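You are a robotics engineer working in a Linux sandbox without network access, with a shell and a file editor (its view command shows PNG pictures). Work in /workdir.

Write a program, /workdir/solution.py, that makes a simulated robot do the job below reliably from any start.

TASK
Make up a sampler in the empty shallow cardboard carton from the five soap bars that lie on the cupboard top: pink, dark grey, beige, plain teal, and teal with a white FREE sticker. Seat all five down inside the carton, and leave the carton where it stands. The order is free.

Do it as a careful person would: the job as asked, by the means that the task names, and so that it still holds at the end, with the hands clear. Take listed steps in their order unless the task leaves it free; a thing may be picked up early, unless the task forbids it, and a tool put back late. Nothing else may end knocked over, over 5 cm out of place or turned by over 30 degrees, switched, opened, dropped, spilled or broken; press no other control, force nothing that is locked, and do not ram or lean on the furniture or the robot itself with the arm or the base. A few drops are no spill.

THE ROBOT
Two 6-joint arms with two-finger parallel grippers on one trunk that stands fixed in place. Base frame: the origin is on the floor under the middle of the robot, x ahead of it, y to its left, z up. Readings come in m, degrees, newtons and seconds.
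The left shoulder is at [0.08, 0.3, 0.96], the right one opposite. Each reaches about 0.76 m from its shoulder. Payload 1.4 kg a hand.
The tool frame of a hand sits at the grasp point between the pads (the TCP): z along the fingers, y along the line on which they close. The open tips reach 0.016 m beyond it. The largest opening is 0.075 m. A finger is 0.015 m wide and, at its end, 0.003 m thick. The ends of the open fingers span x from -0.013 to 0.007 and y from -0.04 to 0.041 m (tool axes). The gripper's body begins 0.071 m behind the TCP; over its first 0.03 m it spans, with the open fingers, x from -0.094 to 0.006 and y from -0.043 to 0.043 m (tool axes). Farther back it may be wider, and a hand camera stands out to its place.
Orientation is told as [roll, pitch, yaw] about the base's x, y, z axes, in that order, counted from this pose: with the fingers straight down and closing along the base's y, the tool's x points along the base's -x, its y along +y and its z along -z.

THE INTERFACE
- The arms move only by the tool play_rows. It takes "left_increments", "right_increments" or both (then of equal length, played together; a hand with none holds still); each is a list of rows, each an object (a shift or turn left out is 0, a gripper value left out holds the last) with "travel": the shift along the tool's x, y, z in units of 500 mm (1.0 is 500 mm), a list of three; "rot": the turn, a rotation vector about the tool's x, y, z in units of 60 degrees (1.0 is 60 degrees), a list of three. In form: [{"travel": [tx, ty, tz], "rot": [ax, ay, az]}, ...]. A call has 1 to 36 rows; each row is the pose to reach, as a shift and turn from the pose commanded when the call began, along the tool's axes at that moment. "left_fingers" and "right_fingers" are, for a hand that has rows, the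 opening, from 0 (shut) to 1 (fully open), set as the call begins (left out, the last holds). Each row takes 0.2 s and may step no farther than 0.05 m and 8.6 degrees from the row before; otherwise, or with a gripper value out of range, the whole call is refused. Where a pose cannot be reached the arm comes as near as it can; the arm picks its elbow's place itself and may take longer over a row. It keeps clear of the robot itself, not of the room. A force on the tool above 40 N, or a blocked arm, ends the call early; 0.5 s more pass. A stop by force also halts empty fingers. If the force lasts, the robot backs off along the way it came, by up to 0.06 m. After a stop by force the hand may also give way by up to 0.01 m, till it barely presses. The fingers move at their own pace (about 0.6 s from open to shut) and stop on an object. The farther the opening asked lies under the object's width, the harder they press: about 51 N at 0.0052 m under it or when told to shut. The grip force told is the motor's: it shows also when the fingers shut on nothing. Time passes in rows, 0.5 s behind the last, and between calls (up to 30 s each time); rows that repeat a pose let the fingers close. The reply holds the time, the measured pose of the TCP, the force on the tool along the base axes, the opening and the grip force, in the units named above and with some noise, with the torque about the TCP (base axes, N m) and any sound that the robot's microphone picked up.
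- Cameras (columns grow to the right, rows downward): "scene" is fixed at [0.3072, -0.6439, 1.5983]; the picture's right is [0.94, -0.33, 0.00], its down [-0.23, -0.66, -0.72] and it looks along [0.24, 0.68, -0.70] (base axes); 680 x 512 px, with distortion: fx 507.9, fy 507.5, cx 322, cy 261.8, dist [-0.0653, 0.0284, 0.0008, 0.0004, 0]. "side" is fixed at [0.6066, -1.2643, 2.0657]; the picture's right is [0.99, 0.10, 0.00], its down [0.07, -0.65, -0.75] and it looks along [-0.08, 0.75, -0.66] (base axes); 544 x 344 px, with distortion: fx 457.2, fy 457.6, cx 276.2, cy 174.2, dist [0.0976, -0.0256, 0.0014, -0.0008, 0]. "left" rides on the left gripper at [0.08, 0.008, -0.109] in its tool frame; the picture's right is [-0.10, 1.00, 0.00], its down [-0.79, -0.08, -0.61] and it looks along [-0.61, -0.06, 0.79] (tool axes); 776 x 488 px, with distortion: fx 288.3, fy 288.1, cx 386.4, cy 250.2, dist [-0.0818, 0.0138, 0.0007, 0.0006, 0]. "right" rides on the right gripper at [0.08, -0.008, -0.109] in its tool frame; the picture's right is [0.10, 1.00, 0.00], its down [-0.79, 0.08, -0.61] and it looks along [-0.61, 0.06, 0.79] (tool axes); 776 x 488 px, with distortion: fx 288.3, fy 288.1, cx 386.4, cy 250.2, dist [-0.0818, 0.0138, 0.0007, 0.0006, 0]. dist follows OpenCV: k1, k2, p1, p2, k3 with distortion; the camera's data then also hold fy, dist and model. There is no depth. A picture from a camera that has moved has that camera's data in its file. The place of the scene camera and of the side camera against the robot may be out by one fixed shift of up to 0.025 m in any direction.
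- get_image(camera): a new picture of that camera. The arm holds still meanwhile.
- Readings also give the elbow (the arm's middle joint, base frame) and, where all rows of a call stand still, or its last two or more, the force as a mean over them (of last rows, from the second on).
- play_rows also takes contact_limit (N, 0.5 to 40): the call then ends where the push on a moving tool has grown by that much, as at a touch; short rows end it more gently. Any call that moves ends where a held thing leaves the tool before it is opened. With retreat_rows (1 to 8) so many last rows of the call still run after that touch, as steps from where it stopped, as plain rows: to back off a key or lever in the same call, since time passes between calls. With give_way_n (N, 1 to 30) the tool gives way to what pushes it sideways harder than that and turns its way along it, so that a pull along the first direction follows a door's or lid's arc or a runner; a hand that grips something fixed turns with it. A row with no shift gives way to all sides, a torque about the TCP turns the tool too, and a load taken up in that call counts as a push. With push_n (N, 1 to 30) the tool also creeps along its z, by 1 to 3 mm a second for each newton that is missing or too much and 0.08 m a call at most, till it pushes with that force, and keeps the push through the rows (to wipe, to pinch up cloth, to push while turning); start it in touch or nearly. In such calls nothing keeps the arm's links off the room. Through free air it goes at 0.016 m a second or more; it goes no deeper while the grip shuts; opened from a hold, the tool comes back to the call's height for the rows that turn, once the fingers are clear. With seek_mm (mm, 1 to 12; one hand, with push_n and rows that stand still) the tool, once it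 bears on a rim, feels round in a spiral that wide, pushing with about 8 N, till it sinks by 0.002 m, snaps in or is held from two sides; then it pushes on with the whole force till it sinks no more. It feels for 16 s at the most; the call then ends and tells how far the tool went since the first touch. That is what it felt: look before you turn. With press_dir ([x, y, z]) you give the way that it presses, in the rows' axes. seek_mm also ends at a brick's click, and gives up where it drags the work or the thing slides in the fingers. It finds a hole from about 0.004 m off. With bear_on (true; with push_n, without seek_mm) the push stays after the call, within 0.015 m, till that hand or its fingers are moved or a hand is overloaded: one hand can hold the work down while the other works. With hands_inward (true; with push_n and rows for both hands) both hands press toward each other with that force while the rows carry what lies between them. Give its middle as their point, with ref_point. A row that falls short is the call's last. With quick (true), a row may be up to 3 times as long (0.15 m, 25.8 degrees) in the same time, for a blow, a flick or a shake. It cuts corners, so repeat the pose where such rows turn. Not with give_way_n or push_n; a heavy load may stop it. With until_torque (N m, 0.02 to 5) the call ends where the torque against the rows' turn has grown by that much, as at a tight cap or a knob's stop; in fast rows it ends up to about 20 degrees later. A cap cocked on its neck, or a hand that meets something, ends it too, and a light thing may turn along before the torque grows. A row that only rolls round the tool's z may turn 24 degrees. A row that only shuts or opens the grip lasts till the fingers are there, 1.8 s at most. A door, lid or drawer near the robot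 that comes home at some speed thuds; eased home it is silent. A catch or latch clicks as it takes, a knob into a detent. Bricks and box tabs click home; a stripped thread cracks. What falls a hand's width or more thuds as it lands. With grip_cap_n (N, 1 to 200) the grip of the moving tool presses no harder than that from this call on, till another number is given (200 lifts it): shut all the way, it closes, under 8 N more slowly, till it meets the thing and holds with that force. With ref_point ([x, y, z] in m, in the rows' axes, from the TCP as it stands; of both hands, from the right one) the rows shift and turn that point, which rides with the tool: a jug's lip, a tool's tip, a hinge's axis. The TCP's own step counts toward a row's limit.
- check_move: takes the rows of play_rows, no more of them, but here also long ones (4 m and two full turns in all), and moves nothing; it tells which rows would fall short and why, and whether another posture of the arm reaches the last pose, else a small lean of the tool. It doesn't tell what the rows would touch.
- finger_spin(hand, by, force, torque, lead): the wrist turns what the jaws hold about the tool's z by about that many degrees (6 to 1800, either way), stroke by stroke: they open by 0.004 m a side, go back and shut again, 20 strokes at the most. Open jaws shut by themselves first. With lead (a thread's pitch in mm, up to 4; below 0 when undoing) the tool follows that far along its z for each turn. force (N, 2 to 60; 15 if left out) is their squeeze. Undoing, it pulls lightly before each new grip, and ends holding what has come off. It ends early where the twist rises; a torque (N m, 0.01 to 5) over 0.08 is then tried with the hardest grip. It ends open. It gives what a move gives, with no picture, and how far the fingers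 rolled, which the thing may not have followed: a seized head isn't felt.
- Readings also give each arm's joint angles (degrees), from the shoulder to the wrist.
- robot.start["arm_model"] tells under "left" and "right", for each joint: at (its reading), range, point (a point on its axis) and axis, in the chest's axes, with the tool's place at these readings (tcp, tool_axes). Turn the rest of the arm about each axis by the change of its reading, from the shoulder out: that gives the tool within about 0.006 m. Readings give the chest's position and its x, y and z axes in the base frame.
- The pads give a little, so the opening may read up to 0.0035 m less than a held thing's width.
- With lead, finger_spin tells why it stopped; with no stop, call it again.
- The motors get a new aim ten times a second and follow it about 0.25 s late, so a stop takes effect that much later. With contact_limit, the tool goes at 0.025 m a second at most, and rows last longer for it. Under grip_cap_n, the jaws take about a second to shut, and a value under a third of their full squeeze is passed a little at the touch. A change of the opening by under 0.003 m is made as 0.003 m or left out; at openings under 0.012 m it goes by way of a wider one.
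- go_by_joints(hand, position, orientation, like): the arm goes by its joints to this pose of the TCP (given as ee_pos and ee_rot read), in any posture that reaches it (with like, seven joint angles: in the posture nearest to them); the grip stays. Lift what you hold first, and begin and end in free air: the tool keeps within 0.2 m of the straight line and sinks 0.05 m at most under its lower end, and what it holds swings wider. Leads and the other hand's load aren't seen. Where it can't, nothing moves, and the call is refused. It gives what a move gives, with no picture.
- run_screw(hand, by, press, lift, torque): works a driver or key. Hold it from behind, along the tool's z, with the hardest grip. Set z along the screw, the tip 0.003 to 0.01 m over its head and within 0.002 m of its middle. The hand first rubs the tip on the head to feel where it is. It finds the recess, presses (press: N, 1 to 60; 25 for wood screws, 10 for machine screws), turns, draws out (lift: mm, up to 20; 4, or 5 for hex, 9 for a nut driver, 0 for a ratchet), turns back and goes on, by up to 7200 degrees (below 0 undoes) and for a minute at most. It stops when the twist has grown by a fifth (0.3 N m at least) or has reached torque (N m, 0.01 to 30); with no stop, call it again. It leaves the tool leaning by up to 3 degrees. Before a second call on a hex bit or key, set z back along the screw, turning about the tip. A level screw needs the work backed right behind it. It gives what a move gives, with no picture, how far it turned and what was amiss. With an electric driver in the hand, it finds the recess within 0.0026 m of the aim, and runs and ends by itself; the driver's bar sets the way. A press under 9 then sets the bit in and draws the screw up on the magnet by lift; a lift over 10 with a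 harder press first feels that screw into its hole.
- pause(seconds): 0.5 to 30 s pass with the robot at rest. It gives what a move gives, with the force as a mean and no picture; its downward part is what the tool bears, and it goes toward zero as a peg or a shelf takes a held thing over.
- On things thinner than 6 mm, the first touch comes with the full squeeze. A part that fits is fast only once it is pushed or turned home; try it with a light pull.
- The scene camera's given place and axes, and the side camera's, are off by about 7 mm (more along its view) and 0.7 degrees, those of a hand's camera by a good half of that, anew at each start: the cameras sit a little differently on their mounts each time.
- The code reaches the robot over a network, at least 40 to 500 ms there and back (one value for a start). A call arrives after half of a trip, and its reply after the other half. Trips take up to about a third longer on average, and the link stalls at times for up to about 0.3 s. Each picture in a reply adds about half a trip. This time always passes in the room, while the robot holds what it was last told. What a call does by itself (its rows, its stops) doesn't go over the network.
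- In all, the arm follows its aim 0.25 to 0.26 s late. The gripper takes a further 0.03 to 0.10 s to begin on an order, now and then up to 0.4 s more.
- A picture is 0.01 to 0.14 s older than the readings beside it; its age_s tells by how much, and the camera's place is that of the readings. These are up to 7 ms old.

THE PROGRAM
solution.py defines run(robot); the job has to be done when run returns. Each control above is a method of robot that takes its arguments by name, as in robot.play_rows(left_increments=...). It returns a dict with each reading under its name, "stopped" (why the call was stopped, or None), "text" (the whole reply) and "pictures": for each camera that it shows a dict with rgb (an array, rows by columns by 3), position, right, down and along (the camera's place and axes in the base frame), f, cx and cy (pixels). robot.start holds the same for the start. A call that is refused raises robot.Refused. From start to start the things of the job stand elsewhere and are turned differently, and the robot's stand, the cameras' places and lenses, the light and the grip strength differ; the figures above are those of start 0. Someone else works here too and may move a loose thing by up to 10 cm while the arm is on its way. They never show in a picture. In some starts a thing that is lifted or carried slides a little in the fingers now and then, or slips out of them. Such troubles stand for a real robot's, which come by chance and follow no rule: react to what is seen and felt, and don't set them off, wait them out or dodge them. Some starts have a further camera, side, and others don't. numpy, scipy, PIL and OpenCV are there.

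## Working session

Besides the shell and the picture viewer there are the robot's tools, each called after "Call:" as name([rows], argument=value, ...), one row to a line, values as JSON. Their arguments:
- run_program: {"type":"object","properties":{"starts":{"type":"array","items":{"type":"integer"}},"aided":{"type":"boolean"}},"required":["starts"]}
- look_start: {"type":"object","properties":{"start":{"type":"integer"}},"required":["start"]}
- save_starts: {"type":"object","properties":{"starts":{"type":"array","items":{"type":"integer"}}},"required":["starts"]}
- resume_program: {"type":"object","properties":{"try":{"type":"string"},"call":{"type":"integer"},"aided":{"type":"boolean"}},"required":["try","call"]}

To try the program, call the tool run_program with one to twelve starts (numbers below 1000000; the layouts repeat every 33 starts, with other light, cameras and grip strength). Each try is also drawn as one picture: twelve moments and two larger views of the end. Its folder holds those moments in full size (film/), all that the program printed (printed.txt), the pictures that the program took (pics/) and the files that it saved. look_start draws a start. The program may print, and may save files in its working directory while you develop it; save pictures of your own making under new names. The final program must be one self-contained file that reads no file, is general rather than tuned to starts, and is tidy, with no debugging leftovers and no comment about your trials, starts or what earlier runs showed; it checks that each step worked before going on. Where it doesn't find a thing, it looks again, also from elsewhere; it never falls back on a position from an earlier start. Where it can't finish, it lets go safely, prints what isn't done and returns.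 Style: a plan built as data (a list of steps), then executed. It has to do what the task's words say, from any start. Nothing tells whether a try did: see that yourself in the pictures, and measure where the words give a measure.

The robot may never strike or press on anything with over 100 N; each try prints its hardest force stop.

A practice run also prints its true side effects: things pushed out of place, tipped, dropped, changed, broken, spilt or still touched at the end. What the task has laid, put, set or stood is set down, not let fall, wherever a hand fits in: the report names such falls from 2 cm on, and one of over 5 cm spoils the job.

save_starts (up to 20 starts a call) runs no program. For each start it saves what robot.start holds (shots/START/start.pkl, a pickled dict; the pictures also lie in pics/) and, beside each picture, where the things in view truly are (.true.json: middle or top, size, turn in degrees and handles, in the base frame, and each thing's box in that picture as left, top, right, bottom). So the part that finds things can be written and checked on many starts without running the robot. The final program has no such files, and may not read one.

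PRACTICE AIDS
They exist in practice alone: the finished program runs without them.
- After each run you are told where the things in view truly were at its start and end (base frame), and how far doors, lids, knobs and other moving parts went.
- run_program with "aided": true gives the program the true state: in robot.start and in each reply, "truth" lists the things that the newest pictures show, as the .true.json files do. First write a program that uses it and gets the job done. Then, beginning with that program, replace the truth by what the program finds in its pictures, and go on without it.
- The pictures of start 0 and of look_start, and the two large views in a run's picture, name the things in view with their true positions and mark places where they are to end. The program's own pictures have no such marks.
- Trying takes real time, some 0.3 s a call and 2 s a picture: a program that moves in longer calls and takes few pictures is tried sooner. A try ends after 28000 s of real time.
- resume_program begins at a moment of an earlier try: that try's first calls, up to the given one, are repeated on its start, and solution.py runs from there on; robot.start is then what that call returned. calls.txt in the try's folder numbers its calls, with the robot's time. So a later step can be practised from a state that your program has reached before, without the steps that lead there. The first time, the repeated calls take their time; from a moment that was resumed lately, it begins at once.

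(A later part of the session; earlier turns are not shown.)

```bash
cd /workdir; cat src/30_world.py src/40_reach.py
```

```text
# ------------------------------------------------------------------------------------- world

WOBBLE = np.repeat([0.003, 0.0008], 3)        # what the arm model leaves unexplained in one view
SURE = 0.92                                   # quality from which one fit is believed by itself
DOUBT = np.repeat([0.2, 0.03], 3)             # how wrong the first guess of a pose may be
# Where to seek a thing that has not been seen since it was moved.
JOLTS = rigid(np.outer([0, 0.18, -0.18, 0, 0, 0.36, -0.36], UP), np.outer([0, 0, 0, 0.01, -0.01, 0, 0], (0, 1, 0)))


class Stay:
    """A thing for as long as it lies in one place."""

    def __init__(self, name, pose, sighted=False):
        self.name, self.pose, self.first, self.sighted = name, pose, pose, sighted


class Sighting:
    """A fit as a whitened measurement of a pose in the camera's frame."""

    def __init__(self, stay, seen, fit):
        values, vectors = np.linalg.eigh(fit.hessian)
        values = np.sqrt(np.maximum(values, 1e-6))
        self.stay, self.seen, self.unseen = stay, seen, inv(seen)
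        self.root, self.rest = (vectors * values).T, vectors.T @ fit.gradient / values

    def misfit(self, pose):
        return self.root @ unscrew(self.unseen @ pose) + self.rest

    def surprise(self, view):
        """By how many standard deviations this differs from what was known before."""
        pose = inv(view.pose) @ self.stay.pose
        slack = self.root @ np.c_[adjoint(inv(pose)) * 1.5 * WOBBLE, np.diag(np.repeat([0.015, 0.001], 3))]
        misfit = self.misfit(pose)
        return np.sqrt(misfit @ np.linalg.solve(np.eye(6) + slack @ slack.T, misfit))


class World:
    """What is known of the things and of the arms' errors, fitted to all views together."""

    def __init__(self, arms):
        self.arms, self.views, self.stays, self.grippers = arms, [], {}, {}
        self.ground, self.clutter = np.zeros((0, 1, 2), np.float32), {}

    def poses(self):
        return {name: stay.pose for name, stay in self.stays.items()}

    def flattened(self):
        """The poses of all things, with those that lie nearly flat laid exactly so."""
        rests = {name: self.resting(stay)[0] for name, stay in self.stays.items()}
        return self.clutter | {name: rests[name] if pose[2, 2] > 0.995 and gap(pose, rests[name]) < 0.006 else pose
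                               for name, pose in self.poses().items()}

    def note_ground(self):
        """Widen the part of the top that is known to bear things."""
        feet = [put(pose, corners(half_of(name)))[:, None, :2]
                for name, pose in self.poses().items() if name == "carton" or abs(pose[2, 3] - TOP - BAR[2]) < 0.004]
        self.ground = cv2.convexHull(np.float32(np.concatenate([self.ground, *feet])))

    def solids(self, but=()):
        return [box for name, stay in self.stays.items() if name not in but for box in solids_of(name, stay.pose)]

    def resting(self, stay):
        """The nearest pose in which the thing would lie flat on something, and how surely it does."""
        x, y, z = stay.pose[:3, 3]
        levels, spread = [TOP + half_of(stay.name)[2]], 1.0
        if stay.name != "carton" and "carton" in self.stays and in_carton(self.stays["carton"].pose, stay.pose):
            levels, spread = FLOOR + BAR[2] * np.array([1, 3]), 4.0
        level = min(levels, key=lambda height: abs(height - z))
        return flat(x, y, level, yaw_of(stay.pose)), np.array([0.006, 0.006, 1, 1, 1, 0.0004]) * spread

    def solve(self, tolerances=(4, 4, 4)):
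        """Robust least squares over the arms' errors, each view's wobble and each thing's pose."""
        stays = list({id(s.stay): s.stay for view in self.views for s in view.sightings}.values())
        sizes = [(arm, 18) for arm in self.arms] + [(item, 6) for item in self.views + stays]
        ends = np.cumsum([size for _, size in sizes])
        place = {item: np.arange(end - size, end) for (item, size), end in zip(sizes, ends)}
        for tolerance in tolerances:
            hessian, gradient = np.eye(ends[-1]), np.zeros(ends[-1])

            def add(index, change, misfit, scale=np.inf):
                weighted = change.T / (1 + misfit @ misfit / scale**2)
                hessian[np.ix_(index, index)] += weighted @ change
                gradient[index] += weighted @ misfit

            for arm in self.arms:
                pivot = rigid(shift=arm.foot)
                errors = np.r_[unscrew(inv(pivot) @ arm.base @ pivot), arm.zeros, unscrew(arm.seat)]
                add(place[arm], np.diag(1 / arm.SPREAD), errors / arm.SPREAD)
                if arm in self.grippers:
                    own, mount = self.grippers[arm], arm.mount @ arm.seat
                    add(place[arm][12:], -own.root @ adjoint(mount), own.misfit(inv(mount)))
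            for view in self.views:
                arm = view.arm
                add(place[view], np.diag(1 / WOBBLE), unscrew(view.wobble) / WOBBLE)
                frames = [adjoint(arm.base @ frame) for frame in arm.frames(view.joints + arm.zeros)[:6]]
                moves = np.column_stack([frames[0], *[f[:, :3] @ axis for f, axis in zip(frames, arm.AXES)],
                                         adjoint(view.pose), adjoint(view.pose)])
                for sighting in view.sightings:
                    pose = sighting.stay.pose
                    add(np.r_[place[arm], place[view], place[sighting.stay]],
                        sighting.root @ np.c_[-adjoint(inv(pose)) @ moves, np.eye(6)],
                        sighting.misfit(inv(view.pose) @ pose), tolerance)
            for stay in stays:
                rest, spread = self.resting(stay)
                add(place[stay], np.diag(1 / spread), unscrew(inv(rest) @ stay.pose) / spread, tolerance)
                add(place[stay], np.diag(1 / DOUBT), unscrew(inv(stay.first) @ stay.pose) / DOUBT)
            step = -np.linalg.solve(hessian, gradient)
            for arm in self.arms:
                base, zeros, seat = step[place[arm]].reshape(3, 6)
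                pivot = rigid(shift=arm.foot)
                arm.base = arm.base @ pivot @ screw(base) @ inv(pivot)
                arm.zeros, arm.seat = arm.zeros + zeros, arm.seat @ screw(seat)
            for view in self.views:
                view.wobble = view.wobble @ screw(step[place[view]])
                view.locate()
            for stay in stays:
                stay.pose = stay.pose @ screw(step[place[stay]])

    def read(self, reader, search, hiding=()):
        """Fits of the things in one view: where they are expected, and with search wherever else."""
        fits = []
        for name, stay in self.stays.items():
            fit, solids = reader.fit_carton if name == "carton" else reader.fit_bar, [*self.solids([name]), *hiding]
            tries = (fit(stay.pose @ jolt, solids) for jolt in JOLTS[:1 if stay.sighted else None])
            fits += itertools.islice(filter(None, tries), 1)
        for seed in reader.label_seeds() if search else ():
            if not any(overlap(seed, fit.pose) for fit in fits if fit.name != "carton" and fit.quality > SURE):
                fits += filter(None, [reader.fit_bar(seed, self.solids(but=NAMES))])
        return [fit for fit in fits if fit.name == "carton" or not any(
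            other.name != "carton" and other.quality > fit.quality and overlap(fit.pose, other.pose) for other in fits)]

    def packed(self):
        """The bars in the carton, in its frame."""
        carton = self.poses().get("carton")
        return {name: inv(carton) @ pose for name, pose in self.poses().items()
                if name != "carton" and carton is not None and in_carton(carton, pose)}

    def observe(self, reader, search=False, hiding=()):
        """Take in one more view and tell what it shows; a thing that has moved begins a new stay."""
        view, carton, packed = reader.view, self.stays["carton"], self.packed()
        expected, strays = {}, {}
        for fit in self.read(reader, search, hiding):
            there = [name for name, stay in self.stays.items()
                     if alike(name, stay.pose, fit, 0.014 if stay.sighted or fit.name not in name else 0.07)]
            if there:
                expected[there[0]] = fit
            elif fit.name == "carton" or fit.quality > SURE and fit.name in NAMES:
                strays[fit.name] = fit
        fits = {**strays, **expected}
        for name, fit in fits.items():
            sighting = Sighting(self.stays.get(name), inv(view.pose) @ fit.pose, fit)
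            known = sighting.stay and sighting.stay.sighted
            if not known or sighting.surprise(view) > (5 if fit.quality > 0.85 else 8):
                sighting.stay = self.stays[name] = Stay(name, fit.pose, sighted=True)
            view.sightings.append(sighting)
        self.views.append(view)
        self.solve()
        if self.stays["carton"] is not carton:
            self.stays.update({name: Stay(name, self.stays["carton"].pose @ pose)
                               for name, pose in packed.items() if name not in fits})
        return set(fits)

    def seen_from(self, view):
        """The things as the view's arm has to take them just there, its unexplained error included."""
        error = view.arm.camera(view.joints) @ inv(view.pose)
        return {name: error @ pose for name, pose in self.flattened().items()}

    def regroup(self, seen, before):
        """Make things of pairs (view, fit): one of those that agree, named by most of them."""
        groups, self.stays = [], {}
        for view, fit in sorted(seen, key=lambda pair: -pair[1].quality):
            group = next((g for g in groups if alike(g[0][1].name, g[0][1].pose, fit, 0.035)), None)
            groups.append([(view, fit)]) if group is None else group.append((view, fit))
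        for group in sorted(groups, key=lambda g: -sum(fit.quality**12 for _, fit in g)):
            best = group[0][1]
            votes = {name: sum((fit.name == name) + 0.1 * (fit.name.split()[-1] in name) for _, fit in group)
                     + 3 * (name in before and alike(name, before[name], best, 0.014))
                     for name in (*NAMES, "carton") if name not in self.stays}
            name = max(votes, key=votes.get, default=None)
            clash = any(overlap(best.pose, pose) and abs(best.pose[2, 3] - pose[2, 3]) < 0.014
                        for other, pose in self.poses().items() if "carton" not in (name, other))
            if votes.get(name) and not clash and (len(group) > 1 or best.quality > SURE):
                self.stays[name] = Stay(name, best.pose, sighted=True)
                for view, fit in group:
                    view.sightings.append(Sighting(self.stays[name], inv(view.pose) @ fit.pose, fit))

    def survey(self, views):
        """Take in views of a still scene afresh, going over them again as the arms become better known."""
        before, packed = self.poses(), self.packed()
        self.views += [view for view in views if view not in self.views]
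        for arm in self.arms:
            fit = arm not in self.grippers and fit_gripper([view for view in views if view.arm is arm])
            if fit:
                self.grippers[arm] = Sighting(None, fit.pose, fit)
                arm.seat = inv(fit.pose @ arm.mount)
        for search in (True, True, False):
            for view in views:
                view.sightings = []
                view.locate()
            self.regroup([(view, fit) for view in views for fit in self.read(Reader(view), search)], before)
            self.solve((1000, 300, 100, 30, 10, 4, 4))
            if search and "carton" not in self.stays:
                pose = find_carton(np.mean([Reader(view).carton_votes() for view in views], axis=0))
                if pose is not None:
                    self.stays["carton"] = Stay("carton", aligned(pose, before.get("carton", pose)))
        if "carton" in self.stays:
            for name, pose in packed.items():
                self.stays.setdefault(name, Stay(name, self.stays["carton"].pose @ pose))
            self.note_ground()
            self.clutter = {Clutter(views, self.poses(), self.ground): rigid(shift=(TOP + CARTON[2]) * UP)}


def alike(name, pose, fit, within):
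    """Whether a fit may be of the thing that lies at this pose."""
    distance, angle = apart(pose, fit.pose)
    return (name == "carton") == (fit.name == "carton") and distance < within and angle < 0.5


def overlap(pose, other):
    """Whether of two bars lying so one would hide the other's label."""
    return np.linalg.norm(pose[:2, 3] - other[:2, 3]) < 0.04


def in_carton(carton, pose):
    return (abs((inv(carton) @ pose)[:2, 3]) < CARTON[:2]).all()


# ----------------------------------------------------------------------- reach and clearance

RELEASE = 0.067                               # opening at which a bar is let go
TIP_HEIGHT = 0.002                            # of the fingertips over a gripped bar's underside
# Boxes (least corner, greatest corner) round the hand's plate, motor, camera stalk and camera.
HAND_BOXES = (((-0.096, -0.046, -0.102), (0.008, 0.046, -0.071)),
              ((-0.080, -0.036, -0.210), (-0.008, 0.036, -0.102)),
              ((-0.008, -0.018, -0.148), (0.090, 0.018, -0.123)),
              ((0.073, -0.024, -0.136), (0.105, 0.024, -0.104)))


def box_edges(low, high):
    ends = lattice(*zip(low, high))
    return [(a, b) for a, b in itertools.combinations(ends, 2) if (a != b).sum() == 1]


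@functools.lru_cache(maxsize=None)
def hand_points(width):
    """Points on the edges of the hand (tool frame)."""
    fingers = finger_points(width)
    edges = [pair for finger in fingers for a, b in zip(finger, finger[1:]) for pair in zip(a, b)]
    edges += [(piece[1], piece[3]) for finger in fingers for piece in finger[2:]]
    body = [edge for box in HAND_BOXES for edge in box_edges(*box)]
    return np.vstack([fingers.reshape(-1, 3), along_edges(edges, 0.007)[0], along_edges(body, 0.012)[0],
                      *[lattice(*zip(*box)) for box in HAND_BOXES]])


BAR_POINTS = np.vstack([corners(BAR), along_edges([e for e in box_edges(-BAR, BAR) if e[0][2] == e[1][2]], 0.012)[0]])


def clearance(points, things, rise=3):
    """How far sets of points (..., n, 3) stay from things; height over them counts rise times."""
    least = np.full(points.shape[:-2], 0.05)
    for name, pose in things.items():
        half, local = half_of(name), put(inv(pose), points)
        beside = np.maximum(abs(local[..., 0]) - half[0], abs(local[..., 1]) - half[1])
        if name == "carton":
            beside = abs(beside + WALL / 2) - WALL / 2
        elif isinstance(name, Clutter):         # taken to be as tall as the carton
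            half, beside = CARTON, name.distance(local)
        least = np.minimum(least, np.maximum(beside, rise * (local[..., 2] - half[2])).min(-1))
    return least


def lowest(poses, points):
    return (poses[..., 2, :3] @ points.T).min(-1) + poses[..., 2, 3]


def standing(poses, points, height):
    """The poses moved up or down until the lowest of the points is at that height."""
    poses = poses.copy()
    poses[..., 2, 3] += height - lowest(poses, points)
    return poses


def squeeze(room, least, ample):
    """Cost of having little room: none from ample on, 1 at least, impossible below."""
    return np.where(room < least, np.inf, (np.maximum(ample - room, 0) / (ample - least)) ** 2)


def grip_pose(lean, offset):
    """The tool in the frame of a bar that it holds across its width, short of its middle."""
    pose = hand_pose((-offset, 0, 0), 0, np.radians(lean))
    return standing(pose, finger_points(2 * BAR[1]).reshape(-1, 3), TIP_HEIGHT - BAR[2])


GRIPS = [grip_pose(lean, offset) for lean in (0, 14, 26, 37, 46) for offset in (0, 0.018, 0.035)]
ENDS = rigid([(0, 0, 0), (0, 0, np.pi)])


# Least joint slack (radians), least and ample room (m), and how much height counts as room.
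# A plan keeps something in hand for its execution.
Margins = namedtuple("Margins", "slack least ample rise", defaults=(0.01, 3))
ROOMY, TIGHT, DOING = Margins(0.02, 0.003), Margins(0.005, 0.0015), Margins(-0.01, 0.0005)
# A tool pose, the pose over it from which it is reached, and what that costs.
Option = namedtuple("Option", "cost tool over")


def hover(arm, tools, height, slack):
    """Poses over the given ones, drawn back towards the shoulder as far as the reach demands."""
    inward = arm.foot - tools[..., :3, 3]
    inward *= (1, 1, 0) / np.linalg.norm(inward[..., :2], axis=-1, keepdims=True)
    overs, short = tools.copy(), np.ones(len(tools), bool)
    for back in (0, 0.008, 0.016, 0.028, 0.045):
        overs[short, :3, 3] = (tools[:, :3, 3] + back * inward + height[..., None] * UP)[short]
        short[short] = arm.slack(overs[short]) < slack
    return overs, ~short


def rate(arm, tools, points, things, margins):
    """The options of bringing the points, which ride with the tool, down to each of these poses."""
    slack, least, ample, rise = margins
    cost, overs = 0.6 * squeeze(arm.slack(tools), slack, 0.2), tools.copy()
    room, live = np.full(len(tools), -1.0), np.flatnonzero(np.isfinite(cost))
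    if len(live):
        points = points[(tools[live, 2, :3] @ points.T + tools[live, 2, 3:] < RIM + 0.003 + ample / rise).any(0)]
        room[live] = clearance(put(tools[live], points), things, rise)
        live = live[room[live] >= least]
    if len(live):
        overs[live], reached = hover(arm, tools[live], RIM + 0.014 - lowest(tools[live], points), slack)
        room[live[~reached]] = -1
        way = (overs - tools)[:, :3, 3]
        aslant = live[way[live, :2].any(1)]
        for share in (0.2, 0.4, 0.6, 0.8):
            passing = put(tools[aslant], points) + share * way[aslant, None]
            room[aslant] = np.minimum(room[aslant], clearance(passing, things))
    return Option(cost + 2 * squeeze(room, least, ample), tools, overs)


def cheapest(options, extra=0):
    cost = options.cost + extra
    return Option(*(column[cost.argmin()] for column in options._replace(cost=cost)))


def above(things, height):
    """The things that stand up over this height."""
    return {name: pose for name, pose in things.items()
            if put(pose, corners(half_of(name)))[:, 2].max() > height + 0.008}


def pick_option(arm, grip, bar, things, margins):
    """The best way to take a bar with this grip; the closing fingers may turn it a little."""
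    turns, pivot = np.radians([0, -7, 7]), rigid(shift=(grip[0, 3], 0, 0))
    bars = (bar @ ENDS[:, None] @ pivot @ rigid(np.outer(turns, UP)) @ inv(pivot)).reshape(-1, 4, 4)
    things = above(things, bar[2, 3] - BAR[2])
    options = rate(arm, bars @ grip, hand_points(OPEN), things, margins)
    jostling = squeeze(clearance(put(bars, BAR_POINTS), things), -0.004, 0)
    return cheapest(options, 3 * np.tile(abs(turns), 2) + jostling + 10 * abs(grip[0, 3]))


# Ways to hold a bar askew while setting it down: pitch (far end up) and roll, in degrees.
SLANTS = [(pitch, roll) for pitch in (0, 7, -7) for roll in (0, 7, -7, 14, -14, 20, -20)
          if abs(pitch) + abs(roll) <= 21]
FINE_SLANTS = lattice(np.arange(-9, 11, 3), np.arange(-21, 22, 3.5))


def place_options(arm, grip, slots, things, margins, slants=SLANTS):
    """For each slot of one level, the best way to set down a bar that is held with this grip."""
    hand = hand_points(RELEASE)
    points, body = np.vstack([hand, put(inv(grip), BAR_POINTS)]), hand[hand[:, 2] < -0.05]
    things = above(things, slots[0, 2, 3] - BAR[2])
    best = Option(np.full(len(slots), np.inf), slots.copy(), slots.copy())
    for end, (pitch, roll) in itertools.product(ENDS, np.radians(slants)):
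        tool = standing(rigid((roll, 0, 0)) @ rigid((0, -pitch, 0)) @ grip, points, 0.0012 - BAR[2])
        fall = (tool @ inv(grip))[2, 3]
        if min(0.018 - fall, lowest(tool, body) + BAR[2] - 0.003) > 1.2 * margins.least:
            options = rate(arm, slots @ (end @ tool), points, things, margins)
            options.cost[:] += 70 * (fall - 0.0012)
            better = options.cost < best.cost
            for kept, new in zip(best, options):
                kept[better] = new[better]
    return best


# A stroke of the shut fingers against a bar's side: the spot, from the bar's middle, and its travel.
Stroke = namedtuple("Stroke", "spot travel")
# Attitudes of the shut hand for a stroke: heading against the arm's own, lean, roll (degrees).
ATTITUDES = np.radians(lattice(range(-60, 61, 8), (0, 15, 25, 30, *range(35, 60, 3)), range(-102, 103, 12)))


def touching(arm, bar, spot):
    """Poses of the shut hand just short of a spot on a bar's side, and how clumsy each is."""
    points, ground = hand_points(0.0), bar[2, 3] - BAR[2]
    tips, body = points[points[:, 2] > -0.05], points[points[:, 2] <= -0.05]
    spot = spot @ bar[:3, :3]
    axis = np.argmax(abs(spot) / BAR)
    outward, sideways = bar[:3, axis] * np.sign(spot[axis]), bar[:3, 1 - axis]
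    contact = bar[:3, 3] + BAR[axis] * outward + spot[1 - axis] * sideways
    heading, lean, roll = ATTITUDES.T
    attitudes = hand_pose(contact, heading + bearing(arm, contact), lean) @ rigid(np.outer(roll, UP))
    attitudes = attitudes[arm.slack(attitudes) > -0.3]
    tools = np.concatenate([standing(attitudes, tips, ground + height) for height in (0.0065, 0.009)])
    placed = put(tools, tips) - contact
    depth = np.where(placed[..., 2] < BAR[2] + 0.001, -placed @ outward, -np.inf)
    leading = depth > depth.max(1, keepdims=True) - 0.003
    beside = (placed @ sideways * leading).sum(1) / leading.sum(1)
    tools[:, :3, 3] += np.outer(depth.max(1), outward) - np.outer(beside, sideways)
    clumsy = (60 * (lowest(tools, tips) - ground) + squeeze(lowest(tools, body) - ground, 0.006, 0.015)
              + 2 * np.maximum(tools[:, :3, 2] @ outward, 0) + abs(tools[:, :3, 2] @ sideways)
              + squeeze(clearance(put(tools, body), {"bar": bar}), 0.003, 0.01))
    return tools[np.isfinite(clumsy)], clumsy[np.isfinite(clumsy)], outward


def stroke_options(arm, bar, stroke, things, margins):
    """The best way to make a stroke, as the options of its beginning and its end; the hand may turn between them."""
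    def rated(tools):
        return rate(arm, tools, hand_points(0.0), things, Margins(margins.slack, margins.least + 0.005, 0.022, 1))

    tools, clumsy, outward = touching(arm, bar, stroke.spot)
    if not len(tools):
        return [Option(np.inf, None, None)] * 2
    begins, ends = rated(shifted(tools, 0.006 * outward)), rated(shifted(tools, stroke.travel))
    some = np.argsort(begins.cost + clumsy)[:150]
    turns = np.arccos(np.clip((np.einsum("aij,bij->ab", tools[some, :3, :3], tools[:, :3, :3]) - 1) / 2, -1, 1))
    costs = (begins.cost + clumsy)[some, None] / 2 + (ends.cost + clumsy) / 2 + turns + 3 * turns**2
    best, first, last = np.inf, 0, 0
    for row, end in zip(*np.unravel_index(np.argsort(costs, axis=None)[:60], costs.shape)):
        if costs[row, end] < best:
            cost = costs[row, end] + rated(blend(begins.tool[some[row]], ends.tool[end], np.arange(1, 6) / 6)).cost.max()
            best, first, last = min((best, first, last), (cost, some[row], end))
    return Option(best, begins.tool[first], begins.over[first]), Option(best, ends.tool[last], ends.over[last])


def bearing(arm, point):
    return np.arctan2(point[..., 1] - arm.foot[1], point[..., 0] - arm.foot[0])


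def vantages(arm, point):
    """Tool poses from which the hand's camera has the point in open view, from three sides."""
    for heading in bearing(arm, point) + np.radians([0, 30, -30]):
        for slant in np.radians(np.arange(22, 63, 8)):
            eye = point - 0.26 * np.array([np.sin(slant) * np.cos(heading), np.sin(slant) * np.sin(heading),
                                           -np.cos(slant)])
            pose = hand_pose((0, 0, 0), heading, slant - np.radians(17))
            pose = shifted(pose, eye - (pose @ arm.mount)[:3, 3])
            if arm.slack(pose) > 0.05 and lowest(pose, hand_points(OPEN)) > RIM + 0.025:
                yield pose
                break
```

```bash
cd /workdir; cat src/50_plan.py src/60_motion.py
```

```text
# ---------------------------------------------------------------------------------- planning

# action is "carry" (how: the grip) or "shove" (how: the stroke); goal is in the carton's frame.
Step = namedtuple("Step", "action name arm how goal")
RELAY, DRAW = 2.5, 6.0                        # costs of setting a bar down on the way, and of shoving it
EASE = 1.5, 2.0                               # cost up to which setting down is easy, by layer
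INSIDE = CARTON[:2] - WALL


def level_of(carton, pose):
    """The layer (0 or 1) in which a bar lies flat inside the carton, else None."""
    local = put(inv(carton) @ pose, corners(BAR))
    if (abs(local[:, :2]) < CARTON[:2] + 0.003).all() and local[:, 2].max() < CARTON[2] - 0.005:
        return int(local[:, 2].mean() + CARTON[2] > WALL + 2 * BAR[2]) if abs(pose[2, 2]) > 0.99 else None


def slot_grid(level, yaws, spacing):
    """Poses in which a bar could lie in one layer, in the carton's frame."""
    slots = []
    for yaw in np.radians(yaws):
        play = INSIDE - 0.004 - abs(flat(0, 0, 0, yaw)[:2, :2]) @ BAR[:2]
        if play.min() >= 0:
            axes = [np.linspace(-p, p, 1 + 2 * round(p / spacing)) for p in play]
            slots.append(rigid((0, 0, yaw), lattice(*axes, [WALL + BAR[2] * (1 + 2 * level) - CARTON[2]])))
    return np.concatenate(slots)


SLOTS = slot_grid(0, (0, 75, 90, 105), 0.006), slot_grid(1, range(0, 180, 15), 0.009)


def finger_room(slots, others):
    """For each pair of bars, the gap that is left between them for a finger."""
    def one_way(a, b):
        points = put(inv(a)[:, None] @ b, corners(BAR)[::2])[..., :2]
        gaps = np.maximum(points.min(2), -points.max(2)) - BAR[:2]
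        return np.maximum(gaps[..., 0] + 0.006, gaps[..., 1])
    return np.minimum(one_way(slots, others), one_way(others, slots).T)


def footing(slots, bars):
    """How far each slot's middle lies within what these bars would hold up."""
    spots = lattice(np.linspace(-0.054, 0.054, 19), np.linspace(-0.027, 0.027, 10), [0])
    borne = np.zeros((len(slots), len(spots)), bool)
    for bar in bars:
        borne |= (abs(put(inv(bar) @ slots, spots)[..., :2]) < BAR[:2] - 0.002).all(2)
    angles = np.linspace(0, 2 * np.pi, 16, endpoint=False)
    outwards = spots[:, :2] @ np.array([np.cos(angles), np.sin(angles)])
    return np.where(borne[..., None], outwards, -1).max(1).min(1)


def strokes_on(bar, spots, slants, lengths):
    """Strokes against the ends of a bar and against spots along its sides."""
    sides = [((x, y * BAR[1], 0), -y * np.pi / 2) for x in spots for y in (-1, 1)]
    sides += [((x * BAR[0], y / 2, 0), (1 + x) * np.pi / 2) for x in (-1, 1) for y in spots]
    strokes = [(bar[:3, :3] @ spot, length * flat(0, 0, 0, yaw_of(bar) + inward + slant)[:3, 0])
               for spot, inward in sides for slant in np.radians(slants) for length in lengths]
    return Stroke(*np.swapaxes(strokes, 0, 1))


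def slides(bar, strokes, radius):
    """The poses that a bar passes through, by stroke, guess and time; friction holds it at about that radius."""
    misses = np.cross(UP, strokes.travel / np.linalg.norm(strokes.travel, axis=1, keepdims=True))[:, None]
    spot = strokes.spot[:, None] + misses * np.array([[-0.002], [0], [0.002]])
    lever, step, turn, poses = spot, strokes.travel[:, None] / 6, 0, []
    for count in range(1, 7):
        turn = turn + UP * np.cross(lever, step) / (radius**2 + (spot**2).sum(2, keepdims=True))
        lever = put(rigid(turn), spot[..., None, :])[..., 0, :]
        poses.append(rigid(turn, bar[:3, 3] + spot + count * step - lever) @ shifted(bar, -bar[:3, 3]))
    return np.stack(poses, 2)


def squareness(bar, strokes, ends):
    """Cosine of the angle at which each stroke meets the side of the bar when that has reached its end."""
    outward = np.trunc(strokes.spot @ bar[:3, :3] / BAR * 1.001)
    return -np.einsum("nij,nj,ni->n", ends[:, :3, :3], outward, strokes.travel) / np.linalg.norm(strokes.travel, axis=1)


class Planner:
    """Builds the list of steps that fills the carton: three bars on its floor and two on them."""

    def __init__(self, world, failures):
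        self.arms, self.ground, self.failures = world.arms, world.ground, failures
        self.things, self.margins = world.flattened(), ROOMY
        self.carton = self.things["carton"]
        self.away = self.carton[:3, 0] * np.sign(self.carton[:2, 0] @ self.carton[:2, 3])

    def plan(self):
        """The steps as far as they can be foreseen."""
        plan = []
        while self.bars(None) and len(plan) < 24:
            steps = self.next_steps()
            if not steps:
                break
            for step in steps:
                level = level_of(self.carton, self.things[step.name])
                row = self.row(level) if step.action == "shove" and level is not None else []
                self.things[step.name] = self.carton @ step.goal
                self.close_up(row)
            plan += steps
        return plan

    def bars(self, level):
        return [name for name in NAMES if name in self.things and level_of(self.carton, self.things[name]) == level]

    def without(self, *names):
        return {name: pose for name, pose in self.things.items() if name not in names}

    def next_steps(self):
        """Fill the layer at ease if that can be; else by feeding bars in and pushing them on; else anyhow."""
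        level = int(len(self.bars(0)) >= 3)
        slots, count = SLOTS[level], min(len(self.bars(None)), 2 if level else 3 - len(self.bars(0)))
        feed = slots[(abs(slots[:, 0, 0]) < 0.01) & (abs(slots[:, 1, 3]) < 0.008) & (abs(self.depth(slots) + 0.025) < 0.03)]
        for self.margins in (ROOMY, TIGHT):
            steps = (self.fill(level, slots, count, EASE[level]) or self.push(level)
                     or self.fill(level, feed, 1, EASE[level]) or self.fill(level, slots, count)
                     or self.fill(level, feed, 1))
            if steps:
                return steps
        return self.fill(level, slots, 1) or self.fill(1 - level, SLOTS[1 - level], 1)

    def depth(self, slots):
        """How far along the carton the slots lie, counted away from the robot."""
        return slots[..., 0, 3] * (self.carton[:3, 0] @ self.away)

    def each_grip(self, cost):
        return np.array([[cost(arm, grip) for grip in GRIPS] for arm in self.arms])

    def failed(self, arm, grip):
        return [step for step in self.failures if step.arm is arm and step.how is grip]

    def picking(self, name):
        """What it costs to take the bar, by arm and grip."""
        def cost(arm, grip):
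            setback = sum(step.name == name for step in self.failed(arm, grip))
            return pick_option(arm, grip, self.things[name], self.without(name), self.margins).cost + setback
        return self.each_grip(cost)

    def placing(self, poses, things, slants=SLANTS):
        """What it costs to set a bar down, by arm, grip and pose."""
        def cost(arm, grip):
            setback = sum(np.linalg.norm((self.carton @ step.goal - poses)[:, :3, 3], axis=1) < 0.015
                          for step in self.failed(arm, grip))
            return place_options(arm, grip, poses, things, self.margins, slants).cost + 0.7 * setback
        return self.each_grip(cost)

    def wobbliness(self, level, slots):
        """Cost of lying insecurely on the layer below."""
        if level and len(slots):
            return squeeze(footing(slots, [self.things[name] for name in self.bars(0)]), 0.012, 0.024)
        return np.zeros(len(slots))

    def fill(self, level, slots, count, limit=np.inf):
        """Choose count slots of a layer and the bars for them; gives the steps for the first."""
        loose, slots = self.bars(None), self.carton @ slots
        if self.bars(level):
            slots = slots[finger_room(slots, np.array([self.things[n] for n in self.bars(level)])).min(1) > 0.006]
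        wobbly = self.wobbliness(level, slots)
        slots, wobbly = slots[np.isfinite(wobbly)], wobbly[np.isfinite(wobbly)]
        if not len(slots):
            return None
        fixed = self.without(*loose)
        placing = self.placing(slots, fixed) + wobbly
        usable = placing.min((0, 1)) < limit
        slots, placing = slots[usable], placing[..., usable]
        picking, costs, draw = [self.picking(name) for name in loose], [], functools.cache(self.draw)
        for name, picks in zip(loose, picking):
            picks = picks[..., None]
            if np.isinf(picks.min()):           # to be drawn to the arm of its side, and best left till last
                own = np.array([[[arm.side * self.things[name][1, 3] >= 0]] for arm in self.arms])
                picks = np.where(own, DRAW + 10 * slots[:, 0, 3], np.inf)
            costs.append(np.minimum((picks + placing).min((0, 1)), picks.min((0, 1)) + RELAY + placing.min((0, 1))))
        for pairs in best_sets(np.array(costs), 2.5 * squeeze(finger_room(slots, slots), 0.010, 0.020), count)[:60:4]:
            bars, chosen = zip(*sorted(pairs, key=lambda pair: -slots[pair[1], 0, 3]))
            chosen = slots[list(chosen)]
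            if all(self.placing(chosen[[k]], {**fixed, **dict(enumerate(chosen[:k]))}).min() < limit + 0.5
                   for k in range(1, count)):
                name, picks = loose[bars[0]], picking[bars[0]]
                steps = draw(name) if np.isinf(picks.min()) else self.move(name, picks, chosen[0])
                if steps:
                    return steps
        return None

    def move(self, name, picking, slot):
        """Carry a bar to its slot, if need be by way of a spot where it can be taken afresh."""
        def carry(costs, pose):
            arm, grip = np.unravel_index(costs.argmin(), costs.shape)
            return Step("carry", name, self.arms[arm], GRIPS[grip], inv(self.carton) @ pose)

        others = self.without(name)
        placing = self.placing(slot[None], others)[..., 0]
        direct = picking + placing
        if direct.min() > picking.min() + RELAY + placing.min():
            spots, resting = self.spots(others)
            first, second = picking[..., None] + resting, placing[..., None] + resting
            total = first.min((0, 1)) + second.min((0, 1))
            if total.min() < direct.min():
                best = (total + np.linalg.norm(spots[:, :3, 3] - self.things[name][:3, 3], axis=1)).argmin()
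                return [carry(first[..., best], spots[best]), carry(second[..., best], slot)]
        return [carry(direct, slot)] if np.isfinite(direct.min()) else None

    def spots(self, things):
        """Free places on the top, and what it costs to set a bar down there or take it up, by arm and grip."""
        grid = lattice(np.arange(0.3, 0.72, 0.03), np.arange(-0.4, 0.41, 0.04), np.radians(range(0, 180, 20)))
        spots = rigid(np.outer(grid[:, 2], UP), grid * (1, 1, 0) + (TOP + BAR[2]) * UP)
        unsafe = squeeze(self.footprint_room(spots, things), 0.015, 0.016) + squeeze(self.on_ground(spots), 0.03, 0.031)
        keep = np.argsort(unsafe)[:max(np.isfinite(unsafe).sum(), 1)]
        return spots[keep], self.placing(spots[keep], things, [(0, 0)]) + unsafe[keep]

    def on_ground(self, poses):
        """How far the poses lie within the part of the top that things have been seen standing on."""
        return np.array([cv2.pointPolygonTest(self.ground, tuple(pose[:2, 3]), True) for pose in poses])

    def footprint_room(self, poses, things):
        room = clearance(put(poses, BAR_POINTS), things)
        return np.where([in_carton(self.carton, pose) for pose in poses], -1, room)

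    def draw(self, name):
        """Shove a bar that cannot be taken towards where it can."""
        def remoteness(poses):
            turns = abs((yaw_of(poses)[:, None] - yaw_of(spots) + np.pi / 2) % np.pi - np.pi / 2)
            ways = np.linalg.norm(poses[:, None, :2, 3] - spots[:, :2, 3], axis=2) + 0.04 * turns
            return (3 + resting.min((0, 1)) / 2 + 30 * ways).min(1)

        bar, others = self.things[name], self.without(name)
        spots, resting = self.spots(others)
        strokes = strokes_on(bar, (-0.04, -0.02, 0, 0.02, 0.04), (-35, 0, 35), (0.03, 0.06, 0.09))
        ways = slides(bar, strokes, 0.064)
        ends = ways[:, :, -1].reshape(-1, 4, 4)
        room = self.footprint_room(ways.reshape(-1, 4, 4), others).reshape(len(ways), -1).min(1)
        room -= min(self.footprint_room(bar[None], others)[0] - 0.008, 0)
        costs = np.minimum(self.placing(ends, others, [(0, 0)]).min((0, 1)), remoteness(ends)).reshape(-1, 3).mean(1)
        costs[costs > remoteness(bar[None]) - 0.3] = np.inf
        costs += 2 * squeeze(room, 0.001, 0.015) + squeeze(self.on_ground(ways[:, 1, -1]), 0.005, 0.03)
        costs += 2 * np.maximum(0.8 - squareness(bar, strokes, ways[:, 1, -1]), 0)
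        return self.shove(name, strokes, ways[:, 1, -1], 2 * costs, others)

    def span(self, poses):
        """Where bars begin and end along the carton, and how much room they leave to its sides."""
        points = put(poses, corners(BAR)) - self.carton[:3, 3]
        depths = points @ self.away
        return depths.min(-1), depths.max(-1), INSIDE[1] - abs(points @ self.carton[:3, 1]).max(-1)

    def row(self, level):
        """The bars of a layer, nearest first."""
        return sorted(self.bars(level), key=lambda name: self.span(self.things[name])[0])

    def push(self, level):
        """Push the bars of a layer on along the carton, so that the next has room within reach."""
        row = self.row(level)
        if not row or self.bars(level + 1):
            return None
        (rear, *rears), (_, *fronts), (beside, *_) = self.span(np.array([self.things[name] for name in row]))
        bar, lengths = self.things[row[0]], (0.012, 0.02, 0.03, 0.04)
        strokes = strokes_on(bar, np.arange(-0.036, 0.037, 0.003), (-15, 0, 15), lengths)
        ways = slides(bar, strokes, 0.02)
        behind, ahead, aside = self.span(ways[:, :, -1])
        room = INSIDE[0] - ahead.max(1) - (sum(fronts) - sum(rears))
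        gain = behind.mean(1) - rear
        costs = (squeeze(gain, 0.006, 0.008) - 80 * gain + squeeze(room, 0.002, 0.008)
                 + squeeze(aside.min(1) - min(beside - 0.004, 0), 0.002, 0.012))
        costs[np.isfinite(costs)] += self.wobbliness(level, ways[np.isfinite(costs), 1, -1])
        by_length = costs.reshape(-1, len(lengths))
        by_length[by_length > by_length.min(0)] = np.inf
        return self.shove(row[0], strokes, ways[:, 1, -1], costs, self.without(*row))

    def shove(self, name, strokes, ends, costs, things):
        """The step for the stroke whose outcome and making cost least together."""
        best, steps = np.inf, None
        for at, arm in itertools.product(np.argsort(costs), self.arms):
            if costs[at] + 1 < best:
                stroke = Stroke(strokes.spot[at], strokes.travel[at])
                failed = sum(step.action == "shove" and step.name == name and step.arm is arm for step in self.failures)
                cost = costs[at] + stroke_options(arm, self.things[name], stroke, things, self.margins)[0].cost + failed
                if cost < best:
                    best, steps = cost, [Step("shove", name, arm, stroke, inv(self.carton) @ ends[at])]
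        return steps

    def close_up(self, row):
        """Move each bar of a row on as far as the one before it demands."""
        for before, name in zip(row, row[1:]):
            overlap = self.span(self.things[before])[1] - self.span(self.things[name])[0]
            self.things[name] = shifted(self.things[name], max(overlap, 0) * self.away)


def best_sets(costs, crowding, count):
    """Cheap ways to pair up to three bars with as many slots, best first; costs is by bar and slot."""
    sets = []
    for first, added in enumerate(costs.min(0, initial=np.inf) + crowding):
        free = np.flatnonzero(np.isfinite(added))
        totals = (np.zeros(()), added[free], added[free, None] + added[free] + crowding[np.ix_(free, free)])[count - 1]
        if np.isfinite(totals).any():
            sets.append(sorted([first, *free[list(np.unravel_index(totals.argmin(), totals.shape))]]))
    ways = [(costs[bars, slots].sum() + sum(crowding[pair] for pair in itertools.combinations(slots, 2)), bars, slots)
            for slots in set(map(tuple, sets)) for bars in itertools.permutations(range(len(costs)), count)]
    cheapest_of = {slots: bars for _, bars, slots in sorted(ways, reverse=True)}
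    return [list(zip(bars, slots)) for cost, bars, slots in sorted(ways) if cheapest_of[slots] == bars and cost < np.inf]


# ------------------------------------------------------------------------------------ motion

FRICTION = np.radians([0.2, 0.72, 0.3, 0.15, 0.3, 0.22])    # by how much each joint trails its aim


class Trouble(Exception):
    """A step went wrong, and the things may now lie anywhere."""


class Outdated(Trouble):
    """A step no longer fits the things as they have just been seen."""


class Driver:
    """Moves the arms to true poses, by way of their error models and readings."""

    def __init__(self, robot):
        self.robot, self.reply = robot, robot.start
        self.leads = {"left": np.zeros(6), "right": np.zeros(6)}

    def joints(self, arm):
        return arm.invert(arm.reading(self.reply))

    def tool(self, arm):
        return arm.tool(self.joints(arm))

    def width(self, arm):
        return self.reply[arm.name + "_width"]

    def view(self, arm):
        return View(arm, self.robot.get_image(camera=arm.name)["pictures"][arm.name], self.width(arm))

    def led(self, arm, poses):
        """Steps to the poses, with each joint aimed ahead of its way by what friction holds it back."""
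        joints, lead, steps = self.joints(arm), self.leads[arm.name], []
        origin = inv(arm.frames(joints + lead)[-1])
        for goal in arm.invert(np.array(poses)):
            joints, lead = goal, np.clip(lead + 2 * (goal - joints), -FRICTION, FRICTION)
            steps.append(unscrew(origin @ arm.frames(joints + lead)[-1]))
        self.leads[arm.name] = lead
        return steps

    def play(self, arm, poses, **options):
        """Pass through poses, given as they should read, and come to rest at the last."""
        poses = list(poses) + [poses[-1]]
        for first in range(0, len(poses), 36):
            steps = self.led(arm, poses[first:first + 36])
            rows = [{"travel": (s[3:] / 0.5).tolist(), "rot": (np.degrees(s[:3]) / 60).tolist()} for s in steps]
            try:
                self.reply = self.robot.play_rows(**{arm.name + "_increments": rows}, **options)
            except self.robot.Refused as refusal:
                raise Trouble(f"the {arm.name} arm refused to move: {refusal}") from refusal
            if self.reply["stopped"]:
                raise Trouble(f"the {arm.name} arm was stopped: {self.reply['stopped']}")

    def follow(self, arm, way, stride, **options):
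        """Play way(share), for share from 0 to 1, in as few rows as the stride allows."""
        for count in itertools.count(1):
            poses = [way(share) for share in np.linspace(0, 1, count + 1)]
            if all(np.all(np.less(apart(a, b), (stride, 4 * stride))) for a, b in zip(poses, poses[1:])):
                return self.play(arm, poses[1:], **options)

    def swing(self, arm, pose, points=None):
        """Go by the joints, in an arc that keeps the points (tool frame) well over the carton."""
        points = hand_points(OPEN) if points is None else points
        begin, end = self.joints(arm), arm.joints_for(pose)
        length = max(apart(self.tool(arm), pose) * np.array([1, 0.1]))

        def way(share):
            joints = begin + share * (end - begin)
            tool = arm.tool(joints)
            lack = max(RIM + 0.035 - lowest(tool, points), 0) * min(min(share, 1 - share) * length / 0.04, 1)
            joints[1] -= lack / np.linalg.norm(tool[:2, 3] - arm.foot[:2])
            return arm.frames(joints)[-1]

        self.follow(arm, way, 0.023)

    def line(self, arm, pose, stride=0.015):
        begin, end = arm.reading(self.reply), arm.frames(arm.joints_for(pose))[-1]
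        self.follow(arm, lambda share: blend(begin, end, share), stride)

    def settle(self, arm, pose, within=0.0015, tries=2):
        """Work off what the soft joints have left undone; tells how far off the tool remains."""
        for _ in range(tries):
            if np.all(np.less(apart(self.tool(arm), pose), (within, 7 * within))):
                break
            self.line(arm, pose)
        return gap(self.tool(arm), pose)

    def stages(self, arm, begin, end, shares):
        """Go along a line in stages, each of which makes up for what the last fell short."""
        for share in shares:
            self.line(arm, blend(begin, end, share))

    def fingers(self, arm, width, rows=4):
        share = float(np.clip(width / OPEN, 0, 1))
        self.play(arm, [arm.reading(self.reply)] * rows, **{arm.name + "_fingers": share})
        return self.width(arm)
```

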